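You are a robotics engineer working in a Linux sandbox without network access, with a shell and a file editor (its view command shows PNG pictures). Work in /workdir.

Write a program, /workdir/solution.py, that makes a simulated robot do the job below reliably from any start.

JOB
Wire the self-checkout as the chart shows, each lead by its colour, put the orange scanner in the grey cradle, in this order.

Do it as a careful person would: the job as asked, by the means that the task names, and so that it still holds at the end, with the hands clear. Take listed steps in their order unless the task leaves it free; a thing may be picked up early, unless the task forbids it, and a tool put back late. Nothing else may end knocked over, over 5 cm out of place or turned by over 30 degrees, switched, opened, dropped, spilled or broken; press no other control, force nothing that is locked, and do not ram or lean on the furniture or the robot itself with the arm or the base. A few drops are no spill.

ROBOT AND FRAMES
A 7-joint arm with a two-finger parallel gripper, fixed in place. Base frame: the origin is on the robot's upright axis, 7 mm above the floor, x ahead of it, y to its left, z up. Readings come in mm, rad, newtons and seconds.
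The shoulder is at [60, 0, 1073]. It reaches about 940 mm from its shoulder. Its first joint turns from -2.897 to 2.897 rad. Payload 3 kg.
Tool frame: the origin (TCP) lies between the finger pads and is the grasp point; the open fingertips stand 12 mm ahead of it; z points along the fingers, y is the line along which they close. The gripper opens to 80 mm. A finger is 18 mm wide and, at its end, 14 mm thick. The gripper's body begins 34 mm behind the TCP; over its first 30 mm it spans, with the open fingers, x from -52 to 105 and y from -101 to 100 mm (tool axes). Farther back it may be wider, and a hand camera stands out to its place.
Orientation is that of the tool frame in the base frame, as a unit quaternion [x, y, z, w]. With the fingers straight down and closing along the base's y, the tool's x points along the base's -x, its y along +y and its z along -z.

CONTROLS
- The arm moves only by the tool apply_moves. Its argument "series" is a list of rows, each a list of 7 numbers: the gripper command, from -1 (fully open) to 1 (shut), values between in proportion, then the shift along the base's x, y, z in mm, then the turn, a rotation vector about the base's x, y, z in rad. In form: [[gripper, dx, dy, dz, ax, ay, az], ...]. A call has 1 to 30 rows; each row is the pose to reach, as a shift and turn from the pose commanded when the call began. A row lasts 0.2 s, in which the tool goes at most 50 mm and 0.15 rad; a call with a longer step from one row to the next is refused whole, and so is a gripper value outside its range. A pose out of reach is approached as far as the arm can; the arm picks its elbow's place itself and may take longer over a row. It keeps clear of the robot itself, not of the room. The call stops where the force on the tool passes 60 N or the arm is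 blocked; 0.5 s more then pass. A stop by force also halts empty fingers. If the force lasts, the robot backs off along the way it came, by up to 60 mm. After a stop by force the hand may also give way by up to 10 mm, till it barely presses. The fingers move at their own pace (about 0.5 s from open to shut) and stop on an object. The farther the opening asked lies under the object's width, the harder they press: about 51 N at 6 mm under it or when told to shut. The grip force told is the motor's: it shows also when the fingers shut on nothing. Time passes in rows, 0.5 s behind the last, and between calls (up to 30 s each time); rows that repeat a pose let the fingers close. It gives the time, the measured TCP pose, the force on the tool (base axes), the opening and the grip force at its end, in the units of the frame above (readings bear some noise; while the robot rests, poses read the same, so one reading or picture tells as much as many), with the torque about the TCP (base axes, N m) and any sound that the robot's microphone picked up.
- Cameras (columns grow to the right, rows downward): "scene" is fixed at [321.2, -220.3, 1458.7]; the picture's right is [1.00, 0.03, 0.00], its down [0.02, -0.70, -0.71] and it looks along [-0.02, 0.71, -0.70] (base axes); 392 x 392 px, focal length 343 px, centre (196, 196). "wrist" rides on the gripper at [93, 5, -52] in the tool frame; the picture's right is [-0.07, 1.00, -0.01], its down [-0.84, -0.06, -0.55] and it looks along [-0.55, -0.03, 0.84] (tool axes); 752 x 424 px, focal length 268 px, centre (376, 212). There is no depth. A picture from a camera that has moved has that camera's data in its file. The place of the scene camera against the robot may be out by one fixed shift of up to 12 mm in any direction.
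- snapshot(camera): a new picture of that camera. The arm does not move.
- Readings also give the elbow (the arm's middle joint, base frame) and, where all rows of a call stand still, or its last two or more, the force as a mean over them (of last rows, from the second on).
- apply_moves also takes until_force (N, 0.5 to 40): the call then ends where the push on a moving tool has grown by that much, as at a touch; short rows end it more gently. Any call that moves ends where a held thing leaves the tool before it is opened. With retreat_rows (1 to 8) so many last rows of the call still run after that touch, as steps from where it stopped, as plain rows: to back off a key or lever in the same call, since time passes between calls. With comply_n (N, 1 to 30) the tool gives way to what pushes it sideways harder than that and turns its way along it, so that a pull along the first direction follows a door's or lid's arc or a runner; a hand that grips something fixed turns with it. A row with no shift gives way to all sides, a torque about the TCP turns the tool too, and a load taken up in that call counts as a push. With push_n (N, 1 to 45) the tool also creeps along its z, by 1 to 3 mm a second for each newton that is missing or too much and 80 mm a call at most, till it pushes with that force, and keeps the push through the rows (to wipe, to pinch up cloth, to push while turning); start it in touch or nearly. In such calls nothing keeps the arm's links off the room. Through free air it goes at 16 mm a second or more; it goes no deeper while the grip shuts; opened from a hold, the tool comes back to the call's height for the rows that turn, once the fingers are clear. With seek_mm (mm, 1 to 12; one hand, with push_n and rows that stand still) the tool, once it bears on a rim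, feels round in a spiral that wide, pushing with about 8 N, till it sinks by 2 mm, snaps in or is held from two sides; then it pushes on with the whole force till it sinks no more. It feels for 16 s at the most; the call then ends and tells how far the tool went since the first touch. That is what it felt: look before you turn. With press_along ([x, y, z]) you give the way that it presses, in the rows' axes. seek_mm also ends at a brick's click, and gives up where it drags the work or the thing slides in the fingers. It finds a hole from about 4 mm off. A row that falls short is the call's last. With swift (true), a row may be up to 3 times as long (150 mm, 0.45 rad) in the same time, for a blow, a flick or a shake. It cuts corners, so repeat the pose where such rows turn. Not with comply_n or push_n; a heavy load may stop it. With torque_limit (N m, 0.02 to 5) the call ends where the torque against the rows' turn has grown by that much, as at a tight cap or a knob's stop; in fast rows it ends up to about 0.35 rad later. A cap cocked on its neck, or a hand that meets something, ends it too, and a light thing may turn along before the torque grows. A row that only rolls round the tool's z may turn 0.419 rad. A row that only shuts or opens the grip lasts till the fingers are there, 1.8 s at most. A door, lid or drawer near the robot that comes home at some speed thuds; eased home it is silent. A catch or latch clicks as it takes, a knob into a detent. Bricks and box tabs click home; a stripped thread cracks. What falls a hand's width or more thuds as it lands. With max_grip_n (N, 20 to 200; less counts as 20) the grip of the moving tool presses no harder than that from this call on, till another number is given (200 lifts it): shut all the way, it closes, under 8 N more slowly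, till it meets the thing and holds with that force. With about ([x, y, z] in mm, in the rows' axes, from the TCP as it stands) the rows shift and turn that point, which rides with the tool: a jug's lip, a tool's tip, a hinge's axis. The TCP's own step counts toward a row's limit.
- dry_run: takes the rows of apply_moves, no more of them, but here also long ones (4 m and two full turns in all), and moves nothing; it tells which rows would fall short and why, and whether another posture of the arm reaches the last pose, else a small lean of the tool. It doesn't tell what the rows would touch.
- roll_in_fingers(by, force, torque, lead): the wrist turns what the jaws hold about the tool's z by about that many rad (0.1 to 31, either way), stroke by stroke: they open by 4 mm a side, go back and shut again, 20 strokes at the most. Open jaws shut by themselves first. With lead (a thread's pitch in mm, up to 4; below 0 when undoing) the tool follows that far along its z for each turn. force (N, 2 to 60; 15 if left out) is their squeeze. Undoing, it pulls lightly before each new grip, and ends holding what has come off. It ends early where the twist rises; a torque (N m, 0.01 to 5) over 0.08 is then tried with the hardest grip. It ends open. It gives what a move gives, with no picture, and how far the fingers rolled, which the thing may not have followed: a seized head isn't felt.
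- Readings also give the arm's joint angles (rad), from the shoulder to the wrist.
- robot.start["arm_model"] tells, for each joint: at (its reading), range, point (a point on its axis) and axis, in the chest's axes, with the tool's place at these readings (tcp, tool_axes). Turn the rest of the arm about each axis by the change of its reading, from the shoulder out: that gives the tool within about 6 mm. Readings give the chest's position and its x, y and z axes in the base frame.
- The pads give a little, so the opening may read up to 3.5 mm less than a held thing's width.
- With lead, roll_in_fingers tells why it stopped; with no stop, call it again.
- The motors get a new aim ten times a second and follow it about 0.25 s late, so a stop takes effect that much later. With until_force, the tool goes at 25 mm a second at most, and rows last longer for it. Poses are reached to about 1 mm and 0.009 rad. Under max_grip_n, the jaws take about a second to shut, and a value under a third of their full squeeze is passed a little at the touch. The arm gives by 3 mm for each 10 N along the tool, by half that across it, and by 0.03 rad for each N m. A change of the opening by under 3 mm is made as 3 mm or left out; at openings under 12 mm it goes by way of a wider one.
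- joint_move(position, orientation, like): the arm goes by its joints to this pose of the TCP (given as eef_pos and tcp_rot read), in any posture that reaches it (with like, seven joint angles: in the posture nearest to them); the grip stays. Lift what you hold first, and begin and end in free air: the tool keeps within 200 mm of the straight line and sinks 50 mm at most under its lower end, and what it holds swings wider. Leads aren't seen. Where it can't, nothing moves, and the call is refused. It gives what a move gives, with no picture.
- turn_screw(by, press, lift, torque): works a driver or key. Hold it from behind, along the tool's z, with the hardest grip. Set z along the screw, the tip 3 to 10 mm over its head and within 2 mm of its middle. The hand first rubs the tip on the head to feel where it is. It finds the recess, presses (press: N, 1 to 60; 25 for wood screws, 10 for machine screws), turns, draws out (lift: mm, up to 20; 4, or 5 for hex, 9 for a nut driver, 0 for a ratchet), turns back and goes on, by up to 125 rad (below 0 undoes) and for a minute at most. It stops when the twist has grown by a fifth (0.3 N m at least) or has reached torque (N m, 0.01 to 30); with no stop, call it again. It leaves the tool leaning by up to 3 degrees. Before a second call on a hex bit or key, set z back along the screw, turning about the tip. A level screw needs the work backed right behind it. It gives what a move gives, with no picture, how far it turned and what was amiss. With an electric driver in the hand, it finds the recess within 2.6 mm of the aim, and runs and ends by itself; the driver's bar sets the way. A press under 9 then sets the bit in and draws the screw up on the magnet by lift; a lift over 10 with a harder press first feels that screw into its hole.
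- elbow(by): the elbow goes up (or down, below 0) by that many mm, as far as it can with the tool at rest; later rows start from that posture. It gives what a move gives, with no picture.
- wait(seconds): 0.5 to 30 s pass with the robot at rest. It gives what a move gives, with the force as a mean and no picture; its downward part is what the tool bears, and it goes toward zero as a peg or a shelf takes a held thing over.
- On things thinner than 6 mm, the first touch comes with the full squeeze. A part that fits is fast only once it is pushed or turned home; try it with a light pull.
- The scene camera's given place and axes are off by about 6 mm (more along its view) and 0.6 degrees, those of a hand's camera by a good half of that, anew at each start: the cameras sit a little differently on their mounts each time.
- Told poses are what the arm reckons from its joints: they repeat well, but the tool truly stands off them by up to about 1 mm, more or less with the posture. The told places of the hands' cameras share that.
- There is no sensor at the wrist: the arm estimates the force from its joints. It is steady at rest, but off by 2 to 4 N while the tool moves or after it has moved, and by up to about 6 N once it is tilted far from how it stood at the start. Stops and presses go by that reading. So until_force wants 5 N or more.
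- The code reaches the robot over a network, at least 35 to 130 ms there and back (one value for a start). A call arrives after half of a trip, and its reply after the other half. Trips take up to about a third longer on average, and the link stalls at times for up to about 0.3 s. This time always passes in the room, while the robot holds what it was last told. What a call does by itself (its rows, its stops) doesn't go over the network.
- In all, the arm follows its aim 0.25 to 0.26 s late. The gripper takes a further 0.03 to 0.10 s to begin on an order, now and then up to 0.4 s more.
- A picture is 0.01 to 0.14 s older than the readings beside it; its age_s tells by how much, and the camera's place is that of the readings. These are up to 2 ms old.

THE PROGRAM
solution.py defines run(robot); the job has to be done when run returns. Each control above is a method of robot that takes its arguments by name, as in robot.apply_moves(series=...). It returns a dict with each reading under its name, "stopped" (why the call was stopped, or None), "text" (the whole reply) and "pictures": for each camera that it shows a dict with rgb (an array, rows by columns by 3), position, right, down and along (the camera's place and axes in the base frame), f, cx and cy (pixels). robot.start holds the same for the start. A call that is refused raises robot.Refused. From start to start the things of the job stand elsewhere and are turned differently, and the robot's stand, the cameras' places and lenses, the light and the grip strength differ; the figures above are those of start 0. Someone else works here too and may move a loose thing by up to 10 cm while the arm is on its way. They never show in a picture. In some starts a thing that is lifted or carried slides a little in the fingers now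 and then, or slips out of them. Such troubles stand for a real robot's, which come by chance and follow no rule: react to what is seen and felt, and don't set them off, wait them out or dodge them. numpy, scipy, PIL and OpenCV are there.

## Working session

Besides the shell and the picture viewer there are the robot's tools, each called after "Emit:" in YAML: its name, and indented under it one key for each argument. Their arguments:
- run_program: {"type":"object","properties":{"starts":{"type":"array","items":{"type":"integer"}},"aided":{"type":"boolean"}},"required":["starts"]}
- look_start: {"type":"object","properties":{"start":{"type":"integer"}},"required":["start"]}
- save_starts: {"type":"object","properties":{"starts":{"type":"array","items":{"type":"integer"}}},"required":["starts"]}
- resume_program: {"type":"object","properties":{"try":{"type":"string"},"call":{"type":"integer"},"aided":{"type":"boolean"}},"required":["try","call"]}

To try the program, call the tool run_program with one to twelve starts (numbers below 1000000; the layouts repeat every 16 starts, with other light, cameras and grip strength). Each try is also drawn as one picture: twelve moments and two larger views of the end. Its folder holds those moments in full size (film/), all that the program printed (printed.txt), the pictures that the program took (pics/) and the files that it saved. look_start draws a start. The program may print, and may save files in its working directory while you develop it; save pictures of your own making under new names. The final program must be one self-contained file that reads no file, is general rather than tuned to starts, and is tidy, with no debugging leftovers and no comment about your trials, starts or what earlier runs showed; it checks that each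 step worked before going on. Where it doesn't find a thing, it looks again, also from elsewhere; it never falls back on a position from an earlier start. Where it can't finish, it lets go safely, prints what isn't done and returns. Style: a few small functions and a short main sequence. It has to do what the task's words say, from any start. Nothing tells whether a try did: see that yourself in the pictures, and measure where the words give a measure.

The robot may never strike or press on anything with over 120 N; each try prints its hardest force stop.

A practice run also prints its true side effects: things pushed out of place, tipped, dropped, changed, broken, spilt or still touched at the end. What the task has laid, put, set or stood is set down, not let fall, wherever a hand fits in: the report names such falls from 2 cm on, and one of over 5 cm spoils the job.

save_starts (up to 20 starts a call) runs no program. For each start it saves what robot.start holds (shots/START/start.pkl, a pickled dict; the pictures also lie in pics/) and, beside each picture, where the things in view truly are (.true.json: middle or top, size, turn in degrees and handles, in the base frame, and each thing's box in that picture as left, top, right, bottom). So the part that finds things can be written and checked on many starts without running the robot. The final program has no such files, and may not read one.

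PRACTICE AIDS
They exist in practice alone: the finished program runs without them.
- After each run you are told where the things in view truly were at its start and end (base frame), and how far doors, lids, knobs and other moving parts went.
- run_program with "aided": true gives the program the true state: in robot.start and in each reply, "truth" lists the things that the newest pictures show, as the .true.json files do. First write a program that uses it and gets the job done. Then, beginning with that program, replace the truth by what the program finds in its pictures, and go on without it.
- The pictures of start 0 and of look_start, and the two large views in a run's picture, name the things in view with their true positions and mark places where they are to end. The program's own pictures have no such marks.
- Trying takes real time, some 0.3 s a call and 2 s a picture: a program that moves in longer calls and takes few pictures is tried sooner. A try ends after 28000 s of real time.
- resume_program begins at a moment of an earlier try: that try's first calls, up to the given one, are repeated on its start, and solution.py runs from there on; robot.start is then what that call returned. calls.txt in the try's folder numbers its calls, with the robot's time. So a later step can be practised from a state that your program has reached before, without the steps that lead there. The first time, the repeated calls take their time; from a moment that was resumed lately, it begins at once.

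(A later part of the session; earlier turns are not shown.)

View /workdir/v/scenes.png

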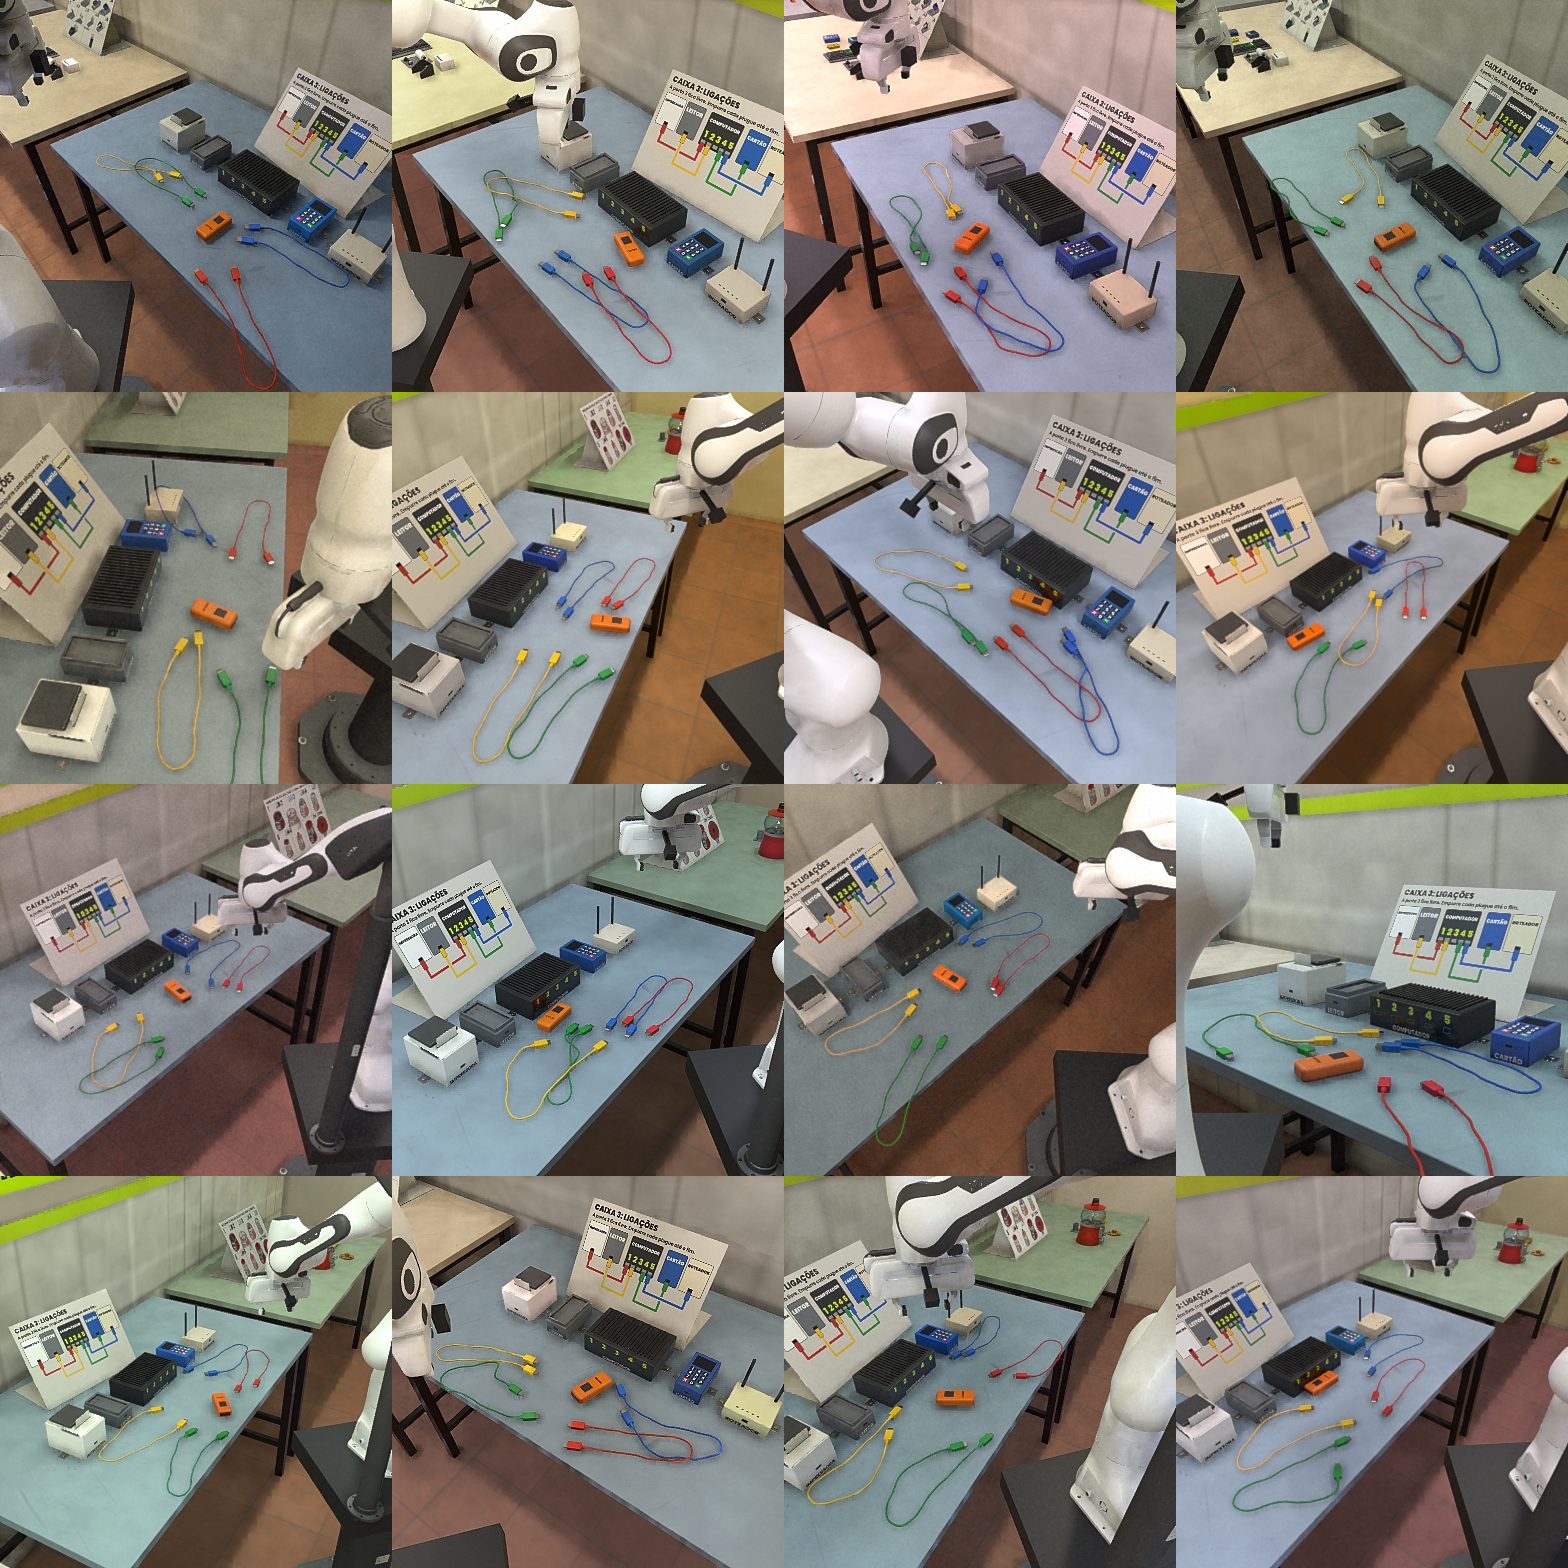

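View /workdir/v/s0.png

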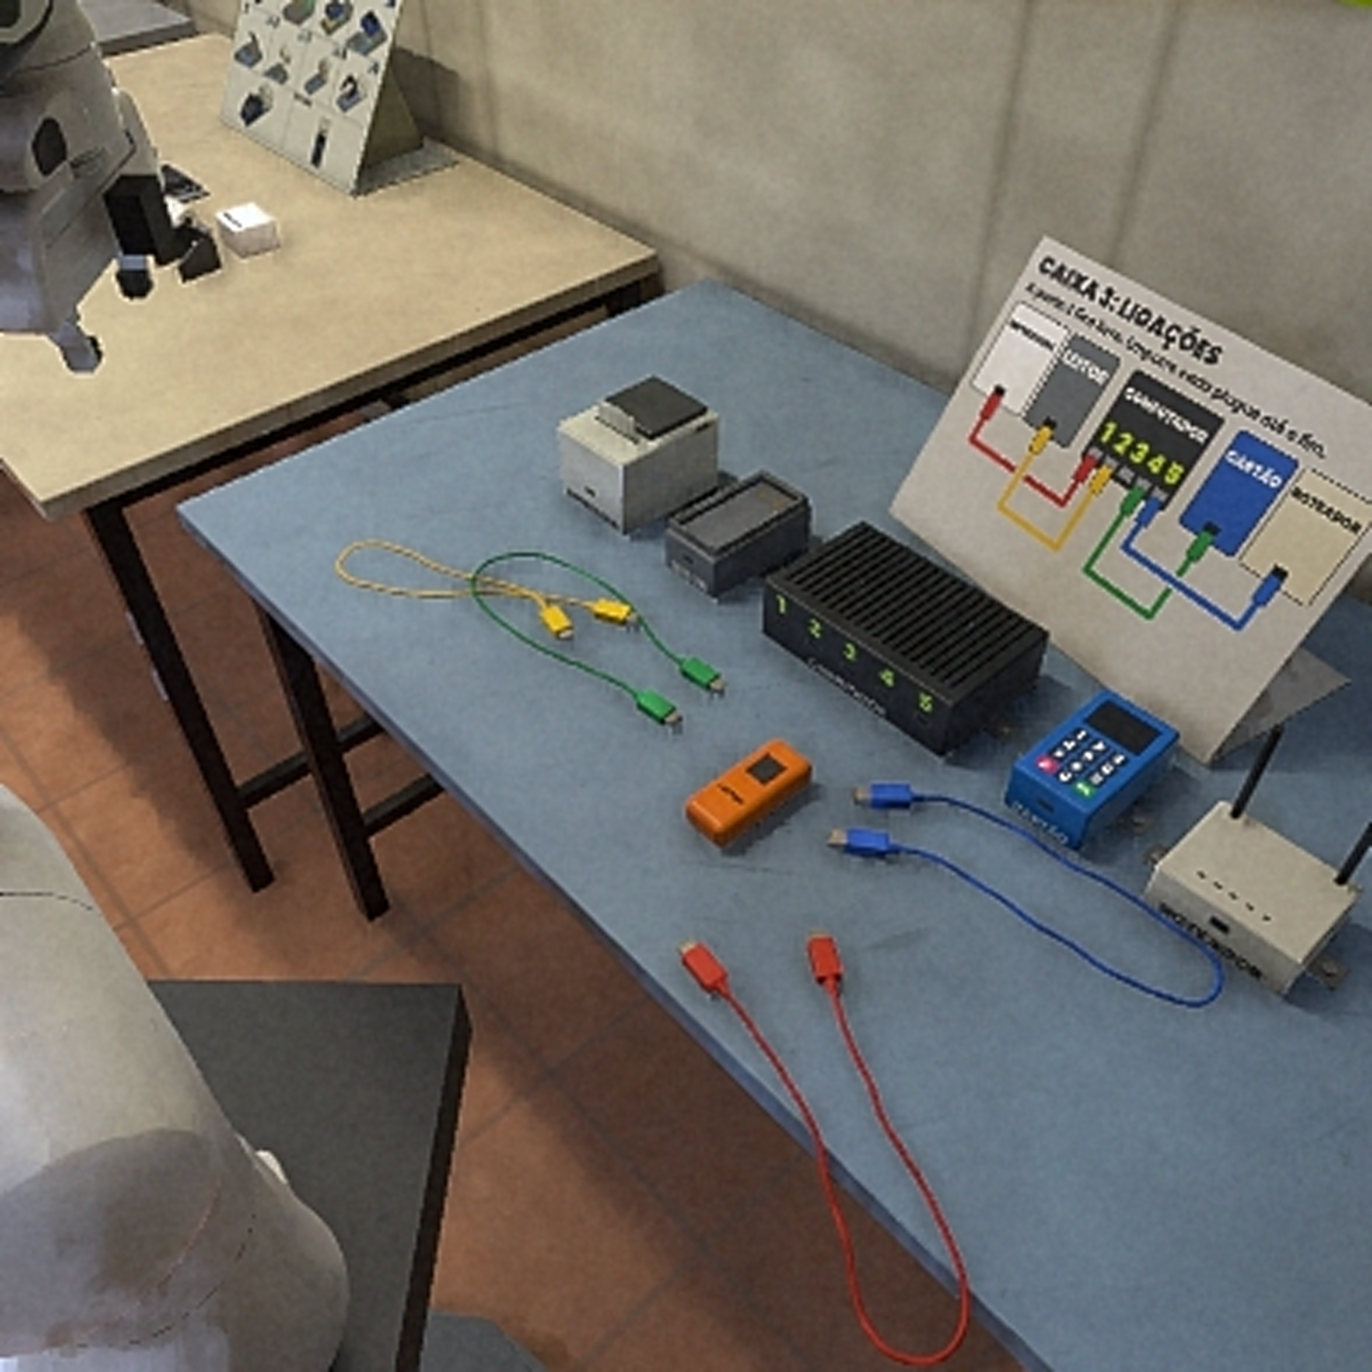

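```bash
cd /workdir; python3 -c "
import json
for s in range(16):
    a=json.load(open(f'shots/{s}/pics/000_scene.true.json'))['things']
    print('---',s)
    for t in a:
        if 'lead' in t['name']: continue
        print('  ',t['name'],t.get('centre',t.get('top')),t['size'],t['yaw'],t.get('tilt'),t.get('foot_top_z'), [k for k in t if k not in ('name','centre','top','size','yaw','tilt','foot_top_z','box')])
"
python3 -c "
import pickle, numpy as np, cv2
for s in (11,13):
    d=pickle.load(open(f'shots/{s}/start.pkl','rb'))
    cv2.imwrite(f'v/s{s}.png',cv2.resize(d['pictures']['scene']['rgb'][...,::-1],None,fx=3.5,fy=3.5,interpolation=cv2.INTER_CUBIC))
"
```

```text
--- 0
   red plug [331.0, 231.0, 739.0] [18.0, 12.0, 51.0] 37.0 90 [733.0, 745.0] []
   red plug [414.0, 239.0, 739.0] [18.0, 12.0, 51.0] 10.0 90 [733.0, 745.0] []
   yellow plug [193.0, 591.0, 739.0] [18.0, 12.0, 51.0] -148.0 89 [733.0, 746.0] []
   yellow plug [243.0, 604.0, 739.0] [18.0, 12.0, 51.0] -112.0 90 [733.0, 745.0] []
   green plug [287.0, 484.0, 739.0] [18.0, 12.0, 51.0] -132.0 90 [733.0, 745.0] []
   green plug [324.0, 525.0, 739.0] [18.0, 12.0, 51.0] -132.0 90 [733.0, 745.0] []
   blue plug [451.0, 341.0, 740.0] [17.0, 14.0, 55.0] 80.0 90 [733.0, 747.0] []
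   blue plug [473.0, 387.0, 740.0] [17.0, 14.0, 55.0] 89.0 90 [733.0, 747.0] []
   orange scanner [365.0, 386.0, 746.0] [44.0, 104.0, 26.0] -47.0 0 [733.0, 759.0] []
   grey cradle [360.0, 698.0, 779.0] [52.0, 112.0] -47.0 None None []
--- 1
   red plug [457.0, 189.0, 745.0] [18.0, 12.0, 51.0] 30.0 89 [739.0, 752.0] []
   red plug [505.0, 216.0, 745.0] [18.0, 12.0, 51.0] 31.0 89 [739.0, 751.0] []
   yellow plug [375.0, 411.0, 745.0] [18.0, 12.0, 51.0] -94.0 90 [739.0, 751.0] []
   yellow plug [379.0, 492.0, 745.0] [18.0, 12.0, 51.0] -103.0 90 [739.0, 751.0] []
   green plug [209.0, 306.0, 745.0] [18.0, 12.0, 51.0] -164.0 90 [739.0, 751.0] []
   green plug [214.0, 359.0, 747.0] [18.0, 12.0, 51.0] 167.0 82 [738.0, 757.0] []
   blue plug [358.0, 210.0, 746.0] [17.0, 14.0, 55.0] 58.0 90 [739.0, 753.0] []
   blue plug [387.0, 256.0, 746.0] [17.0, 14.0, 55.0] 58.0 90 [739.0, 753.0] []
   orange scanner [542.0, 300.0, 752.0] [44.0, 104.0, 26.0] 29.0 0 [739.0, 765.0] []
   grey cradle [415.0, 578.0, 785.0] [52.0, 112.0] -44.0 None None []
--- 2
   red plug [464.0, 157.0, 747.0] [18.0, 12.0, 51.0] 72.0 90 [741.0, 753.0] []
   red plug [449.0, 230.0, 747.0] [18.0, 12.0, 51.0] 51.0 90 [741.0, 753.0] []
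   yellow plug [334.0, 425.0, 747.0] [18.0, 12.0, 51.0] -142.0 90 [741.0, 753.0] []
   yellow plug [338.0, 449.0, 747.0] [18.0, 12.0, 51.0] -125.0 90 [741.0, 753.0] []
   green plug [351.0, 246.0, 747.0] [18.0, 12.0, 51.0] -160.0 90 [741.0, 753.0] []
   green plug [311.0, 269.0, 747.0] [18.0, 12.0, 51.0] -135.0 90 [741.0, 753.0] []
   blue plug [511.0, 210.0, 748.0] [17.0, 14.0, 55.0] 10.0 88 [740.0, 756.0] []
   blue plug [508.0, 306.0, 748.0] [17.0, 14.0, 55.0] 45.0 90 [741.0, 755.0] []
   orange scanner [428.0, 347.0, 754.0] [44.0, 104.0, 26.0] -10.0 0 [741.0, 767.0] []
   grey cradle [393.0, 634.0, 787.0] [52.0, 112.0] -40.0 None None []
--- 3
   red plug [453.0, 212.0, 748.0] [18.0, 12.0, 51.0] 57.0 90 [742.0, 754.0] []
   red plug [471.0, 278.0, 748.0] [18.0, 12.0, 51.0] 32.0 90 [742.0, 754.0] []
   yellow plug [370.0, 495.0, 748.0] [18.0, 12.0, 51.0] 143.0 90 [742.0, 754.0] []
   yellow plug [464.0, 496.0, 748.0] [18.0, 12.0, 51.0] -173.0 90 [742.0, 754.0] []
   green plug [322.0, 368.0, 748.0] [18.0, 12.0, 51.0] -113.0 90 [742.0, 754.0] []
   green plug [357.0, 404.0, 748.0] [18.0, 12.0, 51.0] -117.0 90 [742.0, 754.0] []
   blue plug [583.0, 266.0, 749.0] [17.0, 14.0, 55.0] -29.0 90 [742.0, 756.0] []
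   blue plug [640.0, 304.0, 749.0] [17.0, 14.0, 55.0] 49.0 90 [742.0, 756.0] []
   orange scanner [511.0, 361.0, 755.0] [44.0, 104.0, 26.0] 128.0 0 [742.0, 768.0] []
   grey cradle [534.0, 649.0, 788.0] [52.0, 112.0] -51.0 None None []
--- 4
   red plug [409.0, 158.0, 746.0] [18.0, 12.0, 51.0] 63.0 90 [740.0, 752.0] []
   red plug [484.0, 213.0, 746.0] [18.0, 12.0, 51.0] 36.0 90 [740.0, 752.0] []
   yellow plug [330.0, 465.0, 746.0] [18.0, 12.0, 51.0] -127.0 90 [740.0, 752.0] []
   yellow plug [341.0, 503.0, 746.0] [18.0, 12.0, 51.0] -158.0 90 [740.0, 752.0] []
   green plug [166.0, 416.0, 746.0] [18.0, 12.0, 51.0] -146.0 90 [740.0, 752.0] []
   green plug [222.0, 491.0, 746.0] [18.0, 12.0, 51.0] -107.0 90 [740.0, 752.0] []
   blue plug [559.0, 221.0, 747.0] [17.0, 14.0, 55.0] 76.0 90 [740.0, 754.0] []
   blue plug [620.0, 241.0, 747.0] [17.0, 14.0, 55.0] 126.0 90 [740.0, 754.0] []
   orange scanner [358.0, 396.0, 753.0] [44.0, 104.0, 26.0] 111.0 0 [740.0, 766.0] []
   grey cradle [419.0, 657.0, 786.0] [52.0, 112.0] -50.0 None None []
--- 5
   red plug [468.0, 289.0, 745.0] [18.0, 12.0, 51.0] 22.0 90 [739.0, 751.0] []
   red plug [495.0, 313.0, 745.0] [18.0, 12.0, 51.0] 42.0 90 [739.0, 751.0] []
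   yellow plug [348.0, 516.0, 745.0] [18.0, 12.0, 51.0] -133.0 90 [739.0, 751.0] []
   yellow plug [384.0, 586.0, 745.0] [18.0, 12.0, 51.0] -126.0 90 [739.0, 751.0] []
   green plug [260.0, 423.0, 745.0] [18.0, 12.0, 51.0] -170.0 90 [739.0, 751.0] []
   green plug [319.0, 462.0, 745.0] [18.0, 12.0, 51.0] -158.0 90 [739.0, 751.0] []
   blue plug [488.0, 430.0, 746.0] [17.0, 14.0, 55.0] 42.0 90 [739.0, 753.0] []
   blue plug [539.0, 431.0, 746.0] [17.0, 14.0, 55.0] 44.0 90 [739.0, 753.0] []
   orange scanner [402.0, 344.0, 752.0] [44.0, 104.0, 26.0] 148.0 0 [739.0, 765.0] []
   grey cradle [470.0, 699.0, 785.0] [52.0, 112.0] -45.0 None None []
--- 6
   red plug [443.0, -57.0, 752.0] [18.0, 12.0, 51.0] -5.0 90 [746.0, 758.0] []
   red plug [498.0, -62.0, 752.0] [18.0, 12.0, 51.0] -6.0 90 [746.0, 758.0] []
   yellow plug [505.0, 134.0, 752.0] [18.0, 12.0, 51.0] -133.0 90 [746.0, 758.0] []
   yellow plug [553.0, 194.0, 752.0] [18.0, 12.0, 51.0] -176.0 90 [746.0, 758.0] []
   green plug [402.0, -30.0, 752.0] [18.0, 12.0, 51.0] 164.0 90 [746.0, 758.0] []
   green plug [400.0, 13.0, 752.0] [18.0, 12.0, 51.0] 171.0 90 [746.0, 758.0] []
   blue plug [545.0, -180.0, 755.0] [17.0, 14.0, 55.0] -16.0 81 [744.0, 766.0] []
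   blue plug [570.0, -162.0, 753.0] [17.0, 14.0, 55.0] -25.0 90 [746.0, 760.0] []
   orange scanner [585.0, -31.0, 759.0] [44.0, 104.0, 26.0] -163.0 0 [746.0, 772.0] []
   grey cradle [691.0, 207.0, 792.0] [52.0, 112.0] -91.0 None None []
--- 7
   red plug [379.0, 273.0, 739.0] [18.0, 12.0, 51.0] 77.0 90 [733.0, 745.0] []
   red plug [391.0, 326.0, 739.0] [18.0, 12.0, 51.0] 77.0 90 [733.0, 745.0] []
   yellow plug [437.0, 404.0, 739.0] [18.0, 12.0, 51.0] -105.0 90 [733.0, 745.0] []
   yellow plug [477.0, 419.0, 739.0] [18.0, 12.0, 51.0] -111.0 90 [733.0, 745.0] []
   green plug [282.0, 483.0, 739.0] [18.0, 12.0, 51.0] -157.0 89 [733.0, 746.0] []
   green plug [284.0, 581.0, 739.0] [18.0, 12.0, 51.0] -135.0 90 [733.0, 745.0] []
   blue plug [477.0, 368.0, 740.0] [17.0, 14.0, 55.0] 46.0 90 [733.0, 747.0] []
   blue plug [603.0, 394.0, 740.0] [17.0, 14.0, 55.0] 29.0 90 [733.0, 747.0] []
   orange scanner [326.0, 627.0, 746.0] [44.0, 104.0, 26.0] 30.0 0 [733.0, 759.0] []
   grey cradle [406.0, 705.0, 779.0] [52.0, 112.0] -46.0 None None []
--- 8
   red plug [434.0, 309.0, 747.0] [18.0, 12.0, 51.0] 74.0 90 [741.0, 753.0] []
   red plug [456.0, 351.0, 747.0] [18.0, 12.0, 51.0] 62.0 90 [741.0, 753.0] []
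   yellow plug [308.0, 642.0, 747.0] [18.0, 12.0, 51.0] -78.0 90 [741.0, 753.0] []
   yellow plug [270.0, 729.0, 747.0] [18.0, 12.0, 51.0] -140.0 90 [741.0, 753.0] []
   green plug [154.0, 584.0, 747.0] [18.0, 12.0, 51.0] -111.0 90 [741.0, 753.0] []
   green plug [210.0, 592.0, 748.0] [18.0, 12.0, 51.0] -166.0 89 [741.0, 754.0] []
   blue plug [459.0, 402.0, 748.0] [17.0, 14.0, 55.0] 89.0 90 [741.0, 755.0] []
   blue plug [540.0, 479.0, 748.0] [17.0, 14.0, 55.0] 89.0 90 [741.0, 755.0] []
   orange scanner [420.0, 519.0, 754.0] [44.0, 104.0, 26.0] 125.0 0 [741.0, 767.0] []
   grey cradle [404.0, 787.0, 787.0] [52.0, 112.0] -46.0 None None []
--- 9
   red plug [246.0, 282.0, 748.0] [18.0, 12.0, 51.0] 37.0 90 [742.0, 754.0] []
   red plug [290.0, 337.0, 748.0] [18.0, 12.0, 51.0] 47.0 90 [742.0, 754.0] []
   yellow plug [203.0, 423.0, 748.0] [18.0, 12.0, 51.0] -141.0 90 [742.0, 754.0] []
   yellow plug [232.0, 564.0, 748.0] [18.0, 12.0, 51.0] -170.0 90 [742.0, 754.0] []
   green plug [271.0, 450.0, 748.0] [18.0, 12.0, 51.0] -144.0 90 [742.0, 754.0] []
   green plug [279.0, 483.0, 748.0] [18.0, 12.0, 51.0] -131.0 90 [742.0, 754.0] []
   blue plug [251.0, 336.0, 749.0] [17.0, 14.0, 55.0] 55.0 90 [742.0, 756.0] []
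   blue plug [283.0, 381.0, 749.0] [17.0, 14.0, 55.0] 55.0 90 [742.0, 756.0] []
   orange scanner [325.0, 522.0, 755.0] [44.0, 104.0, 26.0] -130.0 0 [742.0, 768.0] []
   grey cradle [305.0, 691.0, 788.0] [52.0, 112.0] -43.0 None None []
--- 10
   red plug [342.0, 373.0, 748.0] [18.0, 12.0, 51.0] 58.0 90 [742.0, 754.0] []
   red plug [367.0, 388.0, 748.0] [18.0, 12.0, 51.0] 75.0 90 [742.0, 754.0] []
   yellow plug [261.0, 626.0, 748.0] [18.0, 12.0, 51.0] -119.0 90 [742.0, 754.0] []
   yellow plug [315.0, 628.0, 748.0] [18.0, 12.0, 51.0] -142.0 90 [742.0, 754.0] []
   green plug [165.0, 528.0, 748.0] [18.0, 12.0, 51.0] -115.0 90 [742.0, 754.0] []
   green plug [161.0, 595.0, 748.0] [18.0, 12.0, 51.0] -112.0 90 [742.0, 754.0] []
   blue plug [516.0, 441.0, 749.0] [17.0, 14.0, 55.0] 34.0 90 [742.0, 756.0] []
   blue plug [524.0, 495.0, 749.0] [17.0, 14.0, 55.0] 55.0 90 [742.0, 756.0] []
   orange scanner [370.0, 525.0, 755.0] [44.0, 104.0, 26.0] 148.0 0 [742.0, 768.0] []
   grey cradle [350.0, 782.0, 788.0] [52.0, 112.0] -44.0 None None []
--- 11
   red plug [302.0, 274.0, 756.0] [18.0, 12.0, 51.0] -6.0 90 [750.0, 762.0] []
   red plug [371.0, 261.0, 756.0] [18.0, 12.0, 51.0] 29.0 90 [750.0, 762.0] []
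   yellow plug [196.0, 463.0, 756.0] [18.0, 12.0, 51.0] -85.0 90 [750.0, 762.0] []
   yellow plug [281.0, 505.0, 756.0] [18.0, 12.0, 51.0] -90.0 90 [750.0, 762.0] []
   green plug [35.0, 404.0, 756.0] [18.0, 12.0, 51.0] -140.0 90 [750.0, 762.0] []
   green plug [171.0, 415.0, 756.0] [18.0, 12.0, 51.0] -137.0 90 [750.0, 762.0] []
   blue plug [317.0, 427.0, 757.0] [17.0, 14.0, 55.0] 79.0 90 [750.0, 764.0] []
   blue plug [350.0, 443.0, 757.0] [17.0, 14.0, 55.0] 87.0 90 [750.0, 764.0] []
   orange scanner [217.0, 330.0, 763.0] [44.0, 104.0, 26.0] -62.0 0 [750.0, 776.0] []
   grey cradle [252.0, 684.0, 796.0] [52.0, 112.0] -42.0 None None []
--- 12
   red plug [436.0, 229.0, 743.0] [18.0, 12.0, 51.0] 54.0 90 [737.0, 749.0] []
   red plug [418.0, 300.0, 743.0] [18.0, 12.0, 51.0] 53.0 90 [737.0, 749.0] []
   yellow plug [276.0, 527.0, 743.0] [18.0, 12.0, 51.0] -138.0 90 [737.0, 749.0] []
   yellow plug [365.0, 586.0, 743.0] [18.0, 12.0, 51.0] -176.0 90 [737.0, 749.0] []
   green plug [193.0, 426.0, 743.0] [18.0, 12.0, 51.0] -151.0 90 [737.0, 749.0] []
   green plug [231.0, 510.0, 743.0] [18.0, 12.0, 51.0] -152.0 90 [737.0, 749.0] []
   blue plug [529.0, 356.0, 744.0] [17.0, 14.0, 55.0] 1.0 90 [737.0, 751.0] []
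   blue plug [571.0, 428.0, 744.0] [17.0, 14.0, 55.0] 32.0 90 [737.0, 751.0] []
   orange scanner [335.0, 384.0, 750.0] [44.0, 104.0, 26.0] 85.0 0 [737.0, 763.0] []
   grey cradle [370.0, 732.0, 783.0] [52.0, 112.0] -43.0 None None []
--- 13
   red plug [345.0, 346.0, 744.0] [18.0, 12.0, 51.0] 67.0 90 [738.0, 750.0] []
   red plug [367.0, 396.0, 744.0] [18.0, 12.0, 51.0] 67.0 90 [738.0, 750.0] []
   yellow plug [284.0, 596.0, 744.0] [18.0, 12.0, 51.0] -135.0 90 [738.0, 750.0] []
   yellow plug [290.0, 634.0, 744.0] [18.0, 12.0, 51.0] -130.0 90 [738.0, 750.0] []
   green plug [260.0, 451.0, 744.0] [18.0, 12.0, 51.0] -101.0 90 [738.0, 750.0] []
   green plug [238.0, 541.0, 744.0] [18.0, 12.0, 51.0] -142.0 90 [738.0, 750.0] []
   blue plug [484.0, 387.0, 745.0] [17.0, 14.0, 55.0] 11.0 90 [738.0, 752.0] []
   blue plug [495.0, 471.0, 745.0] [17.0, 14.0, 55.0] 2.0 90 [738.0, 752.0] []
   orange scanner [426.0, 494.0, 751.0] [44.0, 104.0, 26.0] 112.0 0 [738.0, 764.0] []
   grey cradle [428.0, 752.0, 784.0] [52.0, 112.0] -49.0 None None []
--- 14
   red plug [453.0, 53.0, 752.0] [18.0, 12.0, 51.0] -19.0 90 [746.0, 758.0] []
   red plug [485.0, 122.0, 752.0] [18.0, 12.0, 51.0] 20.0 90 [746.0, 758.0] []
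   yellow plug [328.0, 452.0, 752.0] [18.0, 12.0, 51.0] -107.0 90 [746.0, 758.0] []
   yellow plug [406.0, 427.0, 752.0] [18.0, 12.0, 51.0] -134.0 90 [746.0, 758.0] []
   green plug [249.0, 226.0, 752.0] [18.0, 12.0, 51.0] -148.0 90 [746.0, 758.0] []
   green plug [249.0, 298.0, 752.0] [18.0, 12.0, 51.0] -178.0 90 [746.0, 758.0] []
   blue plug [606.0, 170.0, 753.0] [17.0, 14.0, 55.0] 27.0 90 [746.0, 760.0] []
   blue plug [606.0, 214.0, 753.0] [17.0, 14.0, 55.0] 35.0 90 [746.0, 760.0] []
   orange scanner [408.0, 263.0, 759.0] [44.0, 104.0, 26.0] -17.0 0 [746.0, 772.0] []
   grey cradle [407.0, 548.0, 792.0] [52.0, 112.0] -46.0 None None []
--- 15
   red plug [285.0, 354.0, 756.0] [18.0, 12.0, 51.0] 54.0 90 [750.0, 762.0] []
   red plug [348.0, 382.0, 756.0] [18.0, 12.0, 51.0] 75.0 90 [750.0, 762.0] []
   yellow plug [244.0, 465.0, 756.0] [18.0, 12.0, 51.0] -168.0 90 [750.0, 762.0] []
   yellow plug [308.0, 579.0, 756.0] [18.0, 12.0, 51.0] -173.0 90 [750.0, 762.0] []
   green plug [89.0, 489.0, 756.0] [18.0, 12.0, 51.0] -89.0 90 [750.0, 762.0] []
   green plug [182.0, 480.0, 756.0] [18.0, 12.0, 51.0] -153.0 90 [750.0, 762.0] []
   blue plug [466.0, 383.0, 757.0] [17.0, 14.0, 55.0] 62.0 90 [750.0, 764.0] []
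   blue plug [560.0, 391.0, 757.0] [17.0, 14.0, 55.0] 77.0 90 [750.0, 764.0] []
   orange scanner [408.0, 536.0, 763.0] [44.0, 104.0, 26.0] 45.0 0 [750.0, 776.0] []
   grey cradle [326.0, 726.0, 796.0] [52.0, 112.0] -41.0 None None []
```

View /workdir/v/s11.png

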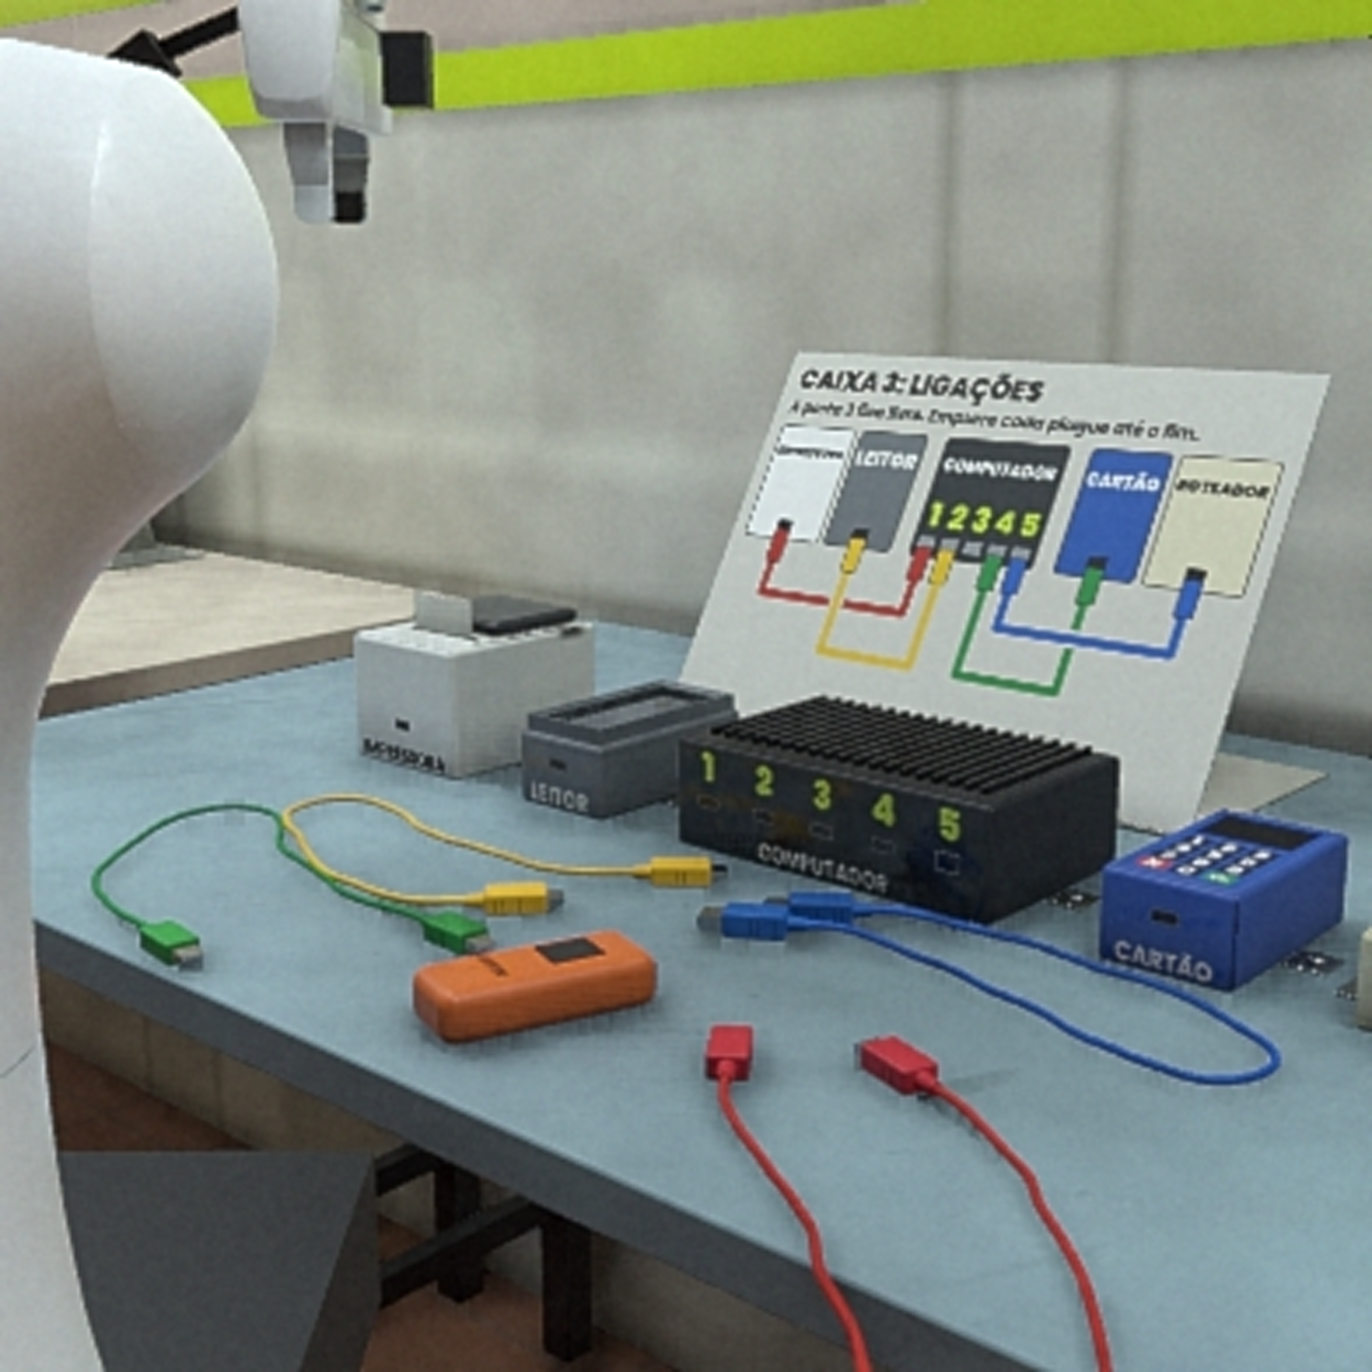

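View /workdir/v/wrists0.png

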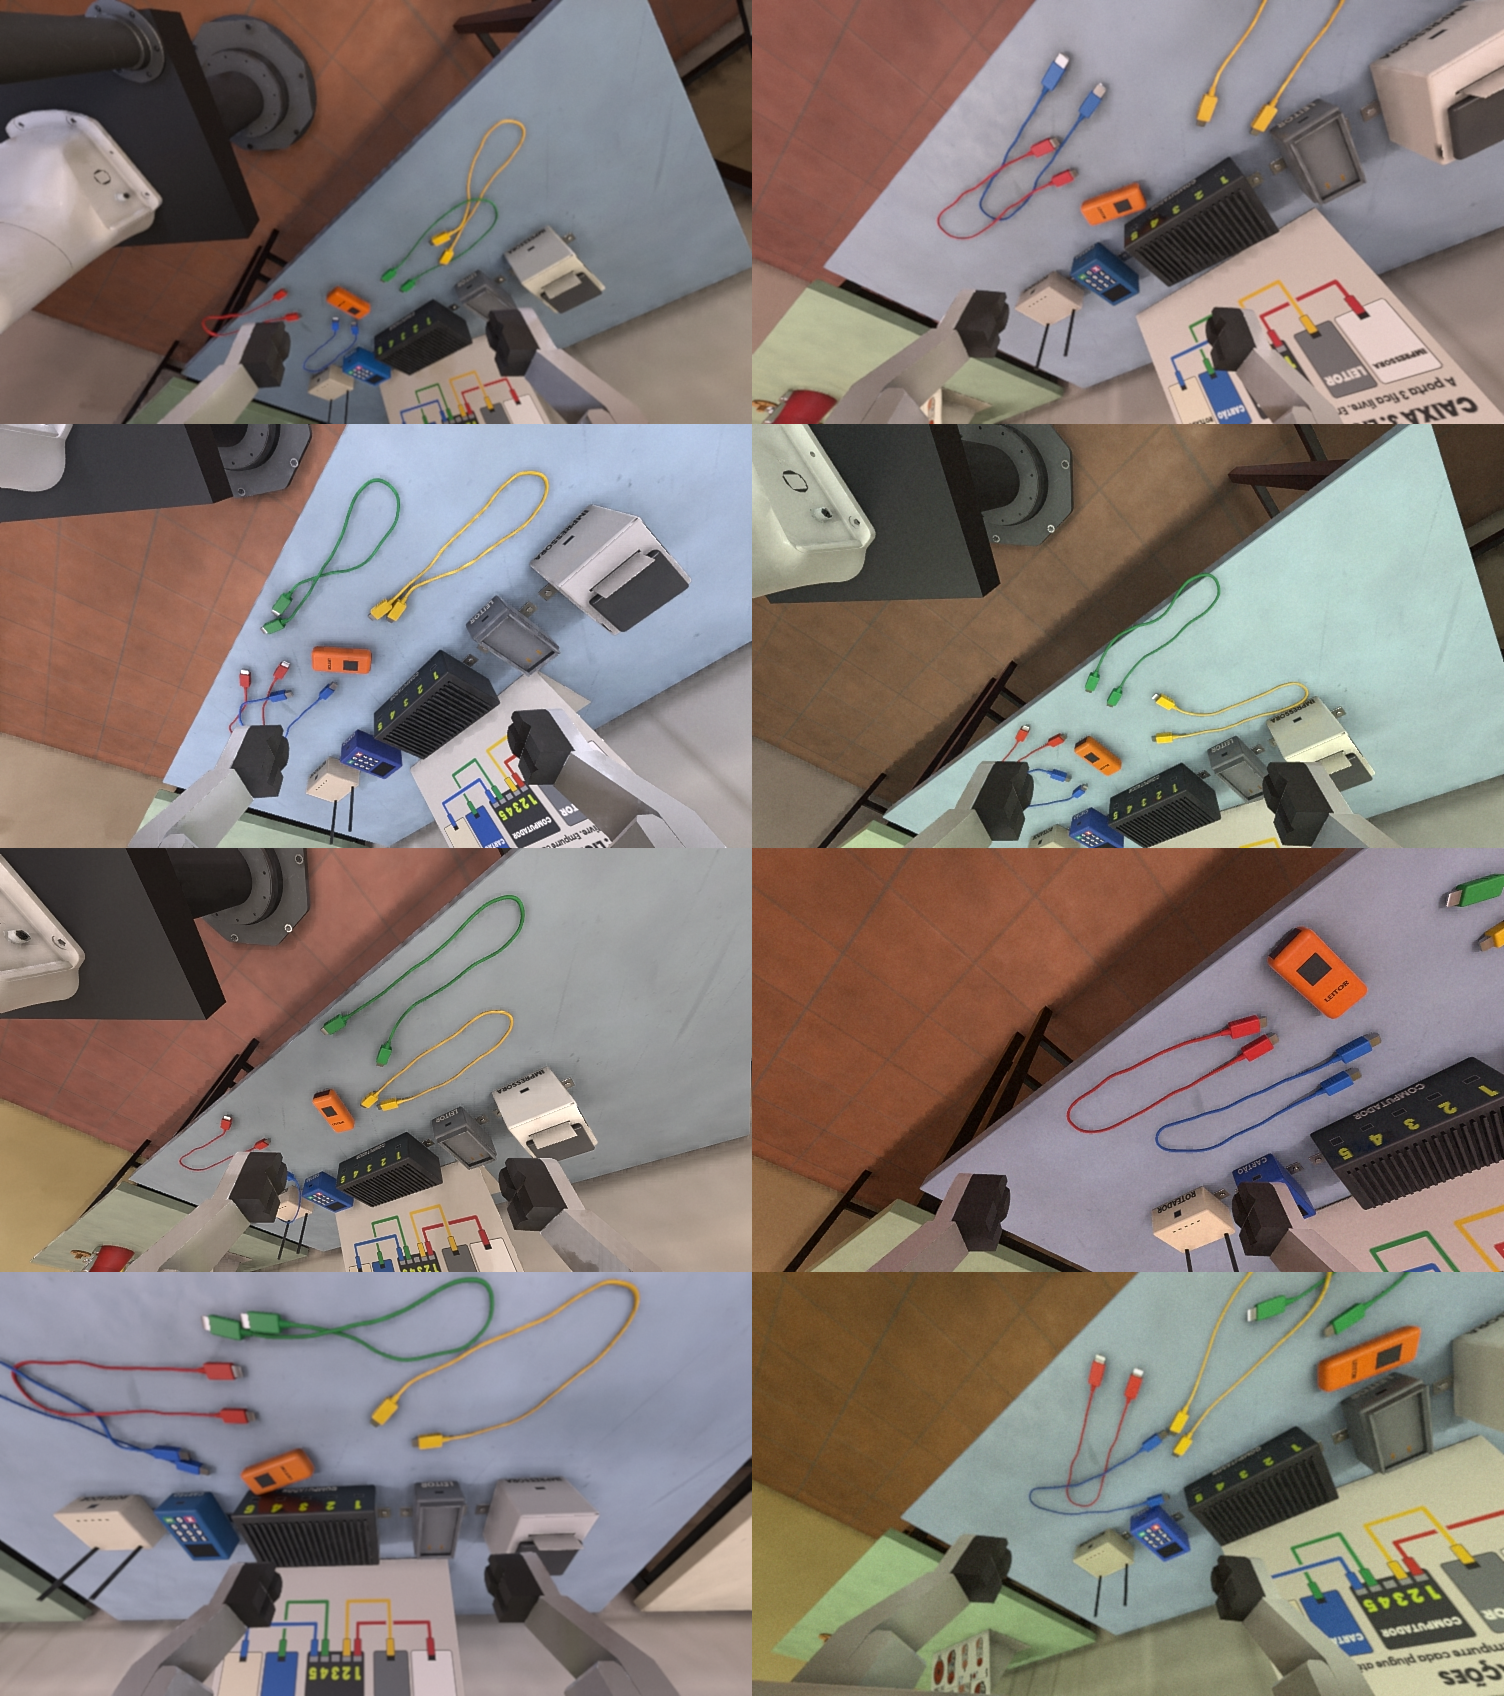

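```bash
cd /workdir; cat > solution.py <<'EOF'
import numpy as np, time, pickle
from scipy.spatial.transform import Rotation as Rot

def tool(yaw, tilt):
    d=np.array([np.cos(yaw),np.sin(yaw),0]); up=np.array([0,0,1.])
    z=d*np.sin(tilt)-up*np.cos(tilt); x=d*np.cos(tilt)+up*np.sin(tilt)
    return np.column_stack([x,np.cross(z,x),z])

class Arm:
    def __init__(s,robot):
        s.r=robot; s.last=robot.start; s.g=-1
    @property
    def p(s): return np.array(s.last['eef_pos'])
    @property
    def R(s): return Rot.from_quat(s.last['tcp_rot']).as_matrix()
    def go(s,p,R,step=40,**kw):
        d=p-s.p; w=Rot.from_matrix(R@s.R.T).as_rotvec()
        n=int(max(np.linalg.norm(d)/step,np.linalg.norm(w)/.14))+1
        s.last=s.r.apply_moves(series=[[s.g,*(d*k/n),*(w*k/n)] for k in range(1,n+1)],**kw)
        print('go',n,'err',np.round(s.p-p,1),np.round(Rot.from_matrix(R@s.R.T).as_rotvec(),3),s.last['stopped'],s.last['joint angles'],list(s.last['pictures']),s.last['t'])

def run(robot):
    a=Arm(robot); log=[]
    T=robot.start['truth']; print(T)
    if isinstance(T,dict): T=T['things']
    c=[t for t in T if t['name']=='grey cradle'][0]
    yaw=np.radians(c['yaw']+90); n=np.array([np.cos(yaw),np.sin(yaw),0]); u=np.array([n[1],-n[0],0]); Z=np.array([0,0,1.])
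    o=np.array(c['top'])-46*Z-62*n
    def snap(cam='wrist'):
        r=robot.snapshot(camera=cam); log.append(r); return r
    R=tool(yaw,np.radians(45))
    p=o+150*u-250*n+200*Z
    a.last=robot.joint_move(position=list(p),orientation=list(Rot.from_matrix(R).as_quat()),like=[0.9,0,0,2.2,0,0.5,-3.0])
    print(a.last['text'])
    r=snap(); print(r['text'], r.keys()); snap('scene')
    R=tool(yaw,np.radians(55))
    for x in (-130,0,100,170,240,350,480):
        a.go(o+x*u-70*n+65*Z,R); snap()
        if x in(0,350): snap('scene')
    print(a.last['text'])
    R=tool(yaw,np.radians(35))
    a.go(o+300*u-250*n+120*Z,R); snap()
    for t in T:
        if 'plug' in t['name']:
            c=np.array(t['centre'])
            a.go(c+50*Z-40*n,R); snap()
    snap('scene')
    pickle.dump(log,open('log.pkl','wb'))
EOF
```

```text
(no output)
```

Emit:
run_program:
  starts: [0]
  aided: true

```text
start 0: the program crashed; ended at 0 s after 1 calls; force stops 0; side effects: none; picture: runs/002_start0/film.png
truly, at the start (base frame, mm): red lead middle [426.0, 97.0, 733.0]; red plug middle [331.0, 231.0, 739.0], turned 37.0 degrees; red plug middle [414.0, 239.0, 739.0], turned 10.0 degrees; yellow lead middle [85.0, 653.0, 736.0]; yellow plug middle [193.0, 591.0, 739.0], turned -148.0 degrees; yellow plug middle [243.0, 604.0, 739.0], turned -112.0 degrees; green lead middle [200.0, 607.0, 737.0]; green plug middle [287.0, 484.0, 739.0], turned -132.0 degrees; green plug middle [324.0, 525.0, 739.0], turned -132.0 degrees; blue lead middle [593.0, 296.0, 736.0]; blue plug middle [451.0, 341.0, 740.0], turned 80.0 degrees; blue plug middle [473.0, 387.0, 740.0], turned 89.0 degrees; orange scanner middle [365.0, 386.0, 746.0], turned -47.0 degrees;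 grey cradle top [360.0, 698.0, 779.0], turned -47.0 degrees
truly, at the end (base frame, mm): red lead middle [426.0, 97.0, 733.0]; red plug middle [331.0, 231.0, 739.0], turned 37.0 degrees; red plug middle [414.0, 239.0, 739.0], turned 10.0 degrees; yellow lead middle [85.0, 653.0, 736.0]; yellow plug middle [193.0, 591.0, 739.0], turned -148.0 degrees; yellow plug middle [243.0, 604.0, 739.0], turned -112.0 degrees; green lead middle [200.0, 607.0, 737.0]; green plug middle [287.0, 484.0, 739.0], turned -132.0 degrees; green plug middle [324.0, 525.0, 739.0], turned -132.0 degrees; blue lead middle [593.0, 296.0, 736.0]; blue plug middle [451.0, 341.0, 740.0], turned 80.0 degrees; blue plug middle [473.0, 387.0, 740.0], turned 89.0 degrees; orange scanner middle [365.0, 386.0, 746.0], turned -47.0 degrees; grey cradle top [360.0, 698.0, 779.0], turned -47.0 degrees
 [414.0, 239.0, 739.0], 'size': [18.0, 12.0, 51.0], 'yaw': 10.0, 'tilt': 90, 'foot_top_z': [733.0, 745.0]}, {'name': 'yellow lead', 'centre': [85.0, 653.0, 736.0], 'corners': [[221.0, 613.0, 739.0], [-9.0, 708.0, 735.0], [-24.0, 669.0, 735.0], [221.0, 613.0, 739.0]], 'top_z': 740.0}, {'name': 'yellow plug', 'centre': [193.0, 591.0, 739.0], 'size': [18.0, 12.0, 51.0], 'yaw': -148.0, 'tilt': 89, 'foot_top_z': [733.0, 746.0]}, {'name': 'yellow plug', 'centre': [243.0, 604.0, 739.0], 'size': [18.0, 12.0, 51.0], 'yaw': -112.0, 'tilt': 90, 'foot_top_z': [733.0, 745.0]}, {'name': 'green lead', 'centre': [200.0, 607.0, 737.0], 'corners': [[307.0, 541.0, 739.0], [152.0, 694.0, 736.0], [109.0, 644.0, 739.0], [270.0, 500.0, 739.0]], 'top_z': 740.0}, {'name': 'green plug', 'centre': [287.0, 484.0, 739.0], 'size': [18.0, 12.0, 51.0], 'yaw': -132.0, 'tilt': 90, 'foot_top_z': [733.0, 745.0]}, {'name': 'green plug', 'centre':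 [324.0, 525.0, 739.0], 'size': [18.0, 12.0, 51.0], 'yaw': -132.0, 'tilt': 90, 'foot_top_z': [733.0, 745.0]}, {'name': 'blue lead', 'centre': [593.0, 296.0, 736.0], 'corners': [[688.0, 241.0, 735.0], [499.0, 387.0, 740.0], [476.0, 337.0, 740.0], [665.0, 211.0, 735.0]], 'top_z': 741.0}, {'name': 'blue plug', 'centre': [451.0, 341.0, 740.0], 'size': [17.0, 14.0, 55.0], 'yaw': 80.0, 'tilt': 90, 'foot_top_z': [733.0, 747.0]}, {'name': 'blue plug', 'centre': [473.0, 387.0, 740.0], 'size': [17.0, 14.0, 55.0], 'yaw': 89.0, 'tilt': 90, 'foot_top_z': [733.0, 747.0]}, {'name': 'orange scanner', 'centre': [365.0, 386.0, 746.0], 'size': [44.0, 104.0, 26.0], 'yaw': -47.0, 'tilt': 0, 'foot_top_z': [733.0, 759.0]}, {'name': 'grey cradle', 'top': [360.0, 698.0, 779.0], 'size': [52.0, 112.0], 'yaw': -47.0}]
Traceback (most recent call last):
  File "solution.py", line 33, in run
    a.last=robot.joint_move(position=list(p),orientation=list(Rot.from_matrix(R).as_quat()),like=[0.9,0,0,2.2,0,0.5,-3.0])
           ~~~~~~~~~~~~~~~~^^^^^^^^^^^^^^^^^^^^^^^^^^^^^^^^^^^^^^^^^^^^^^^^^^^^^^^^^^^^^^^^^^^^^^^^^^^^^^^^^^^^^^^^^^^^^^^
Refused: it found no way there; nothing moved
```

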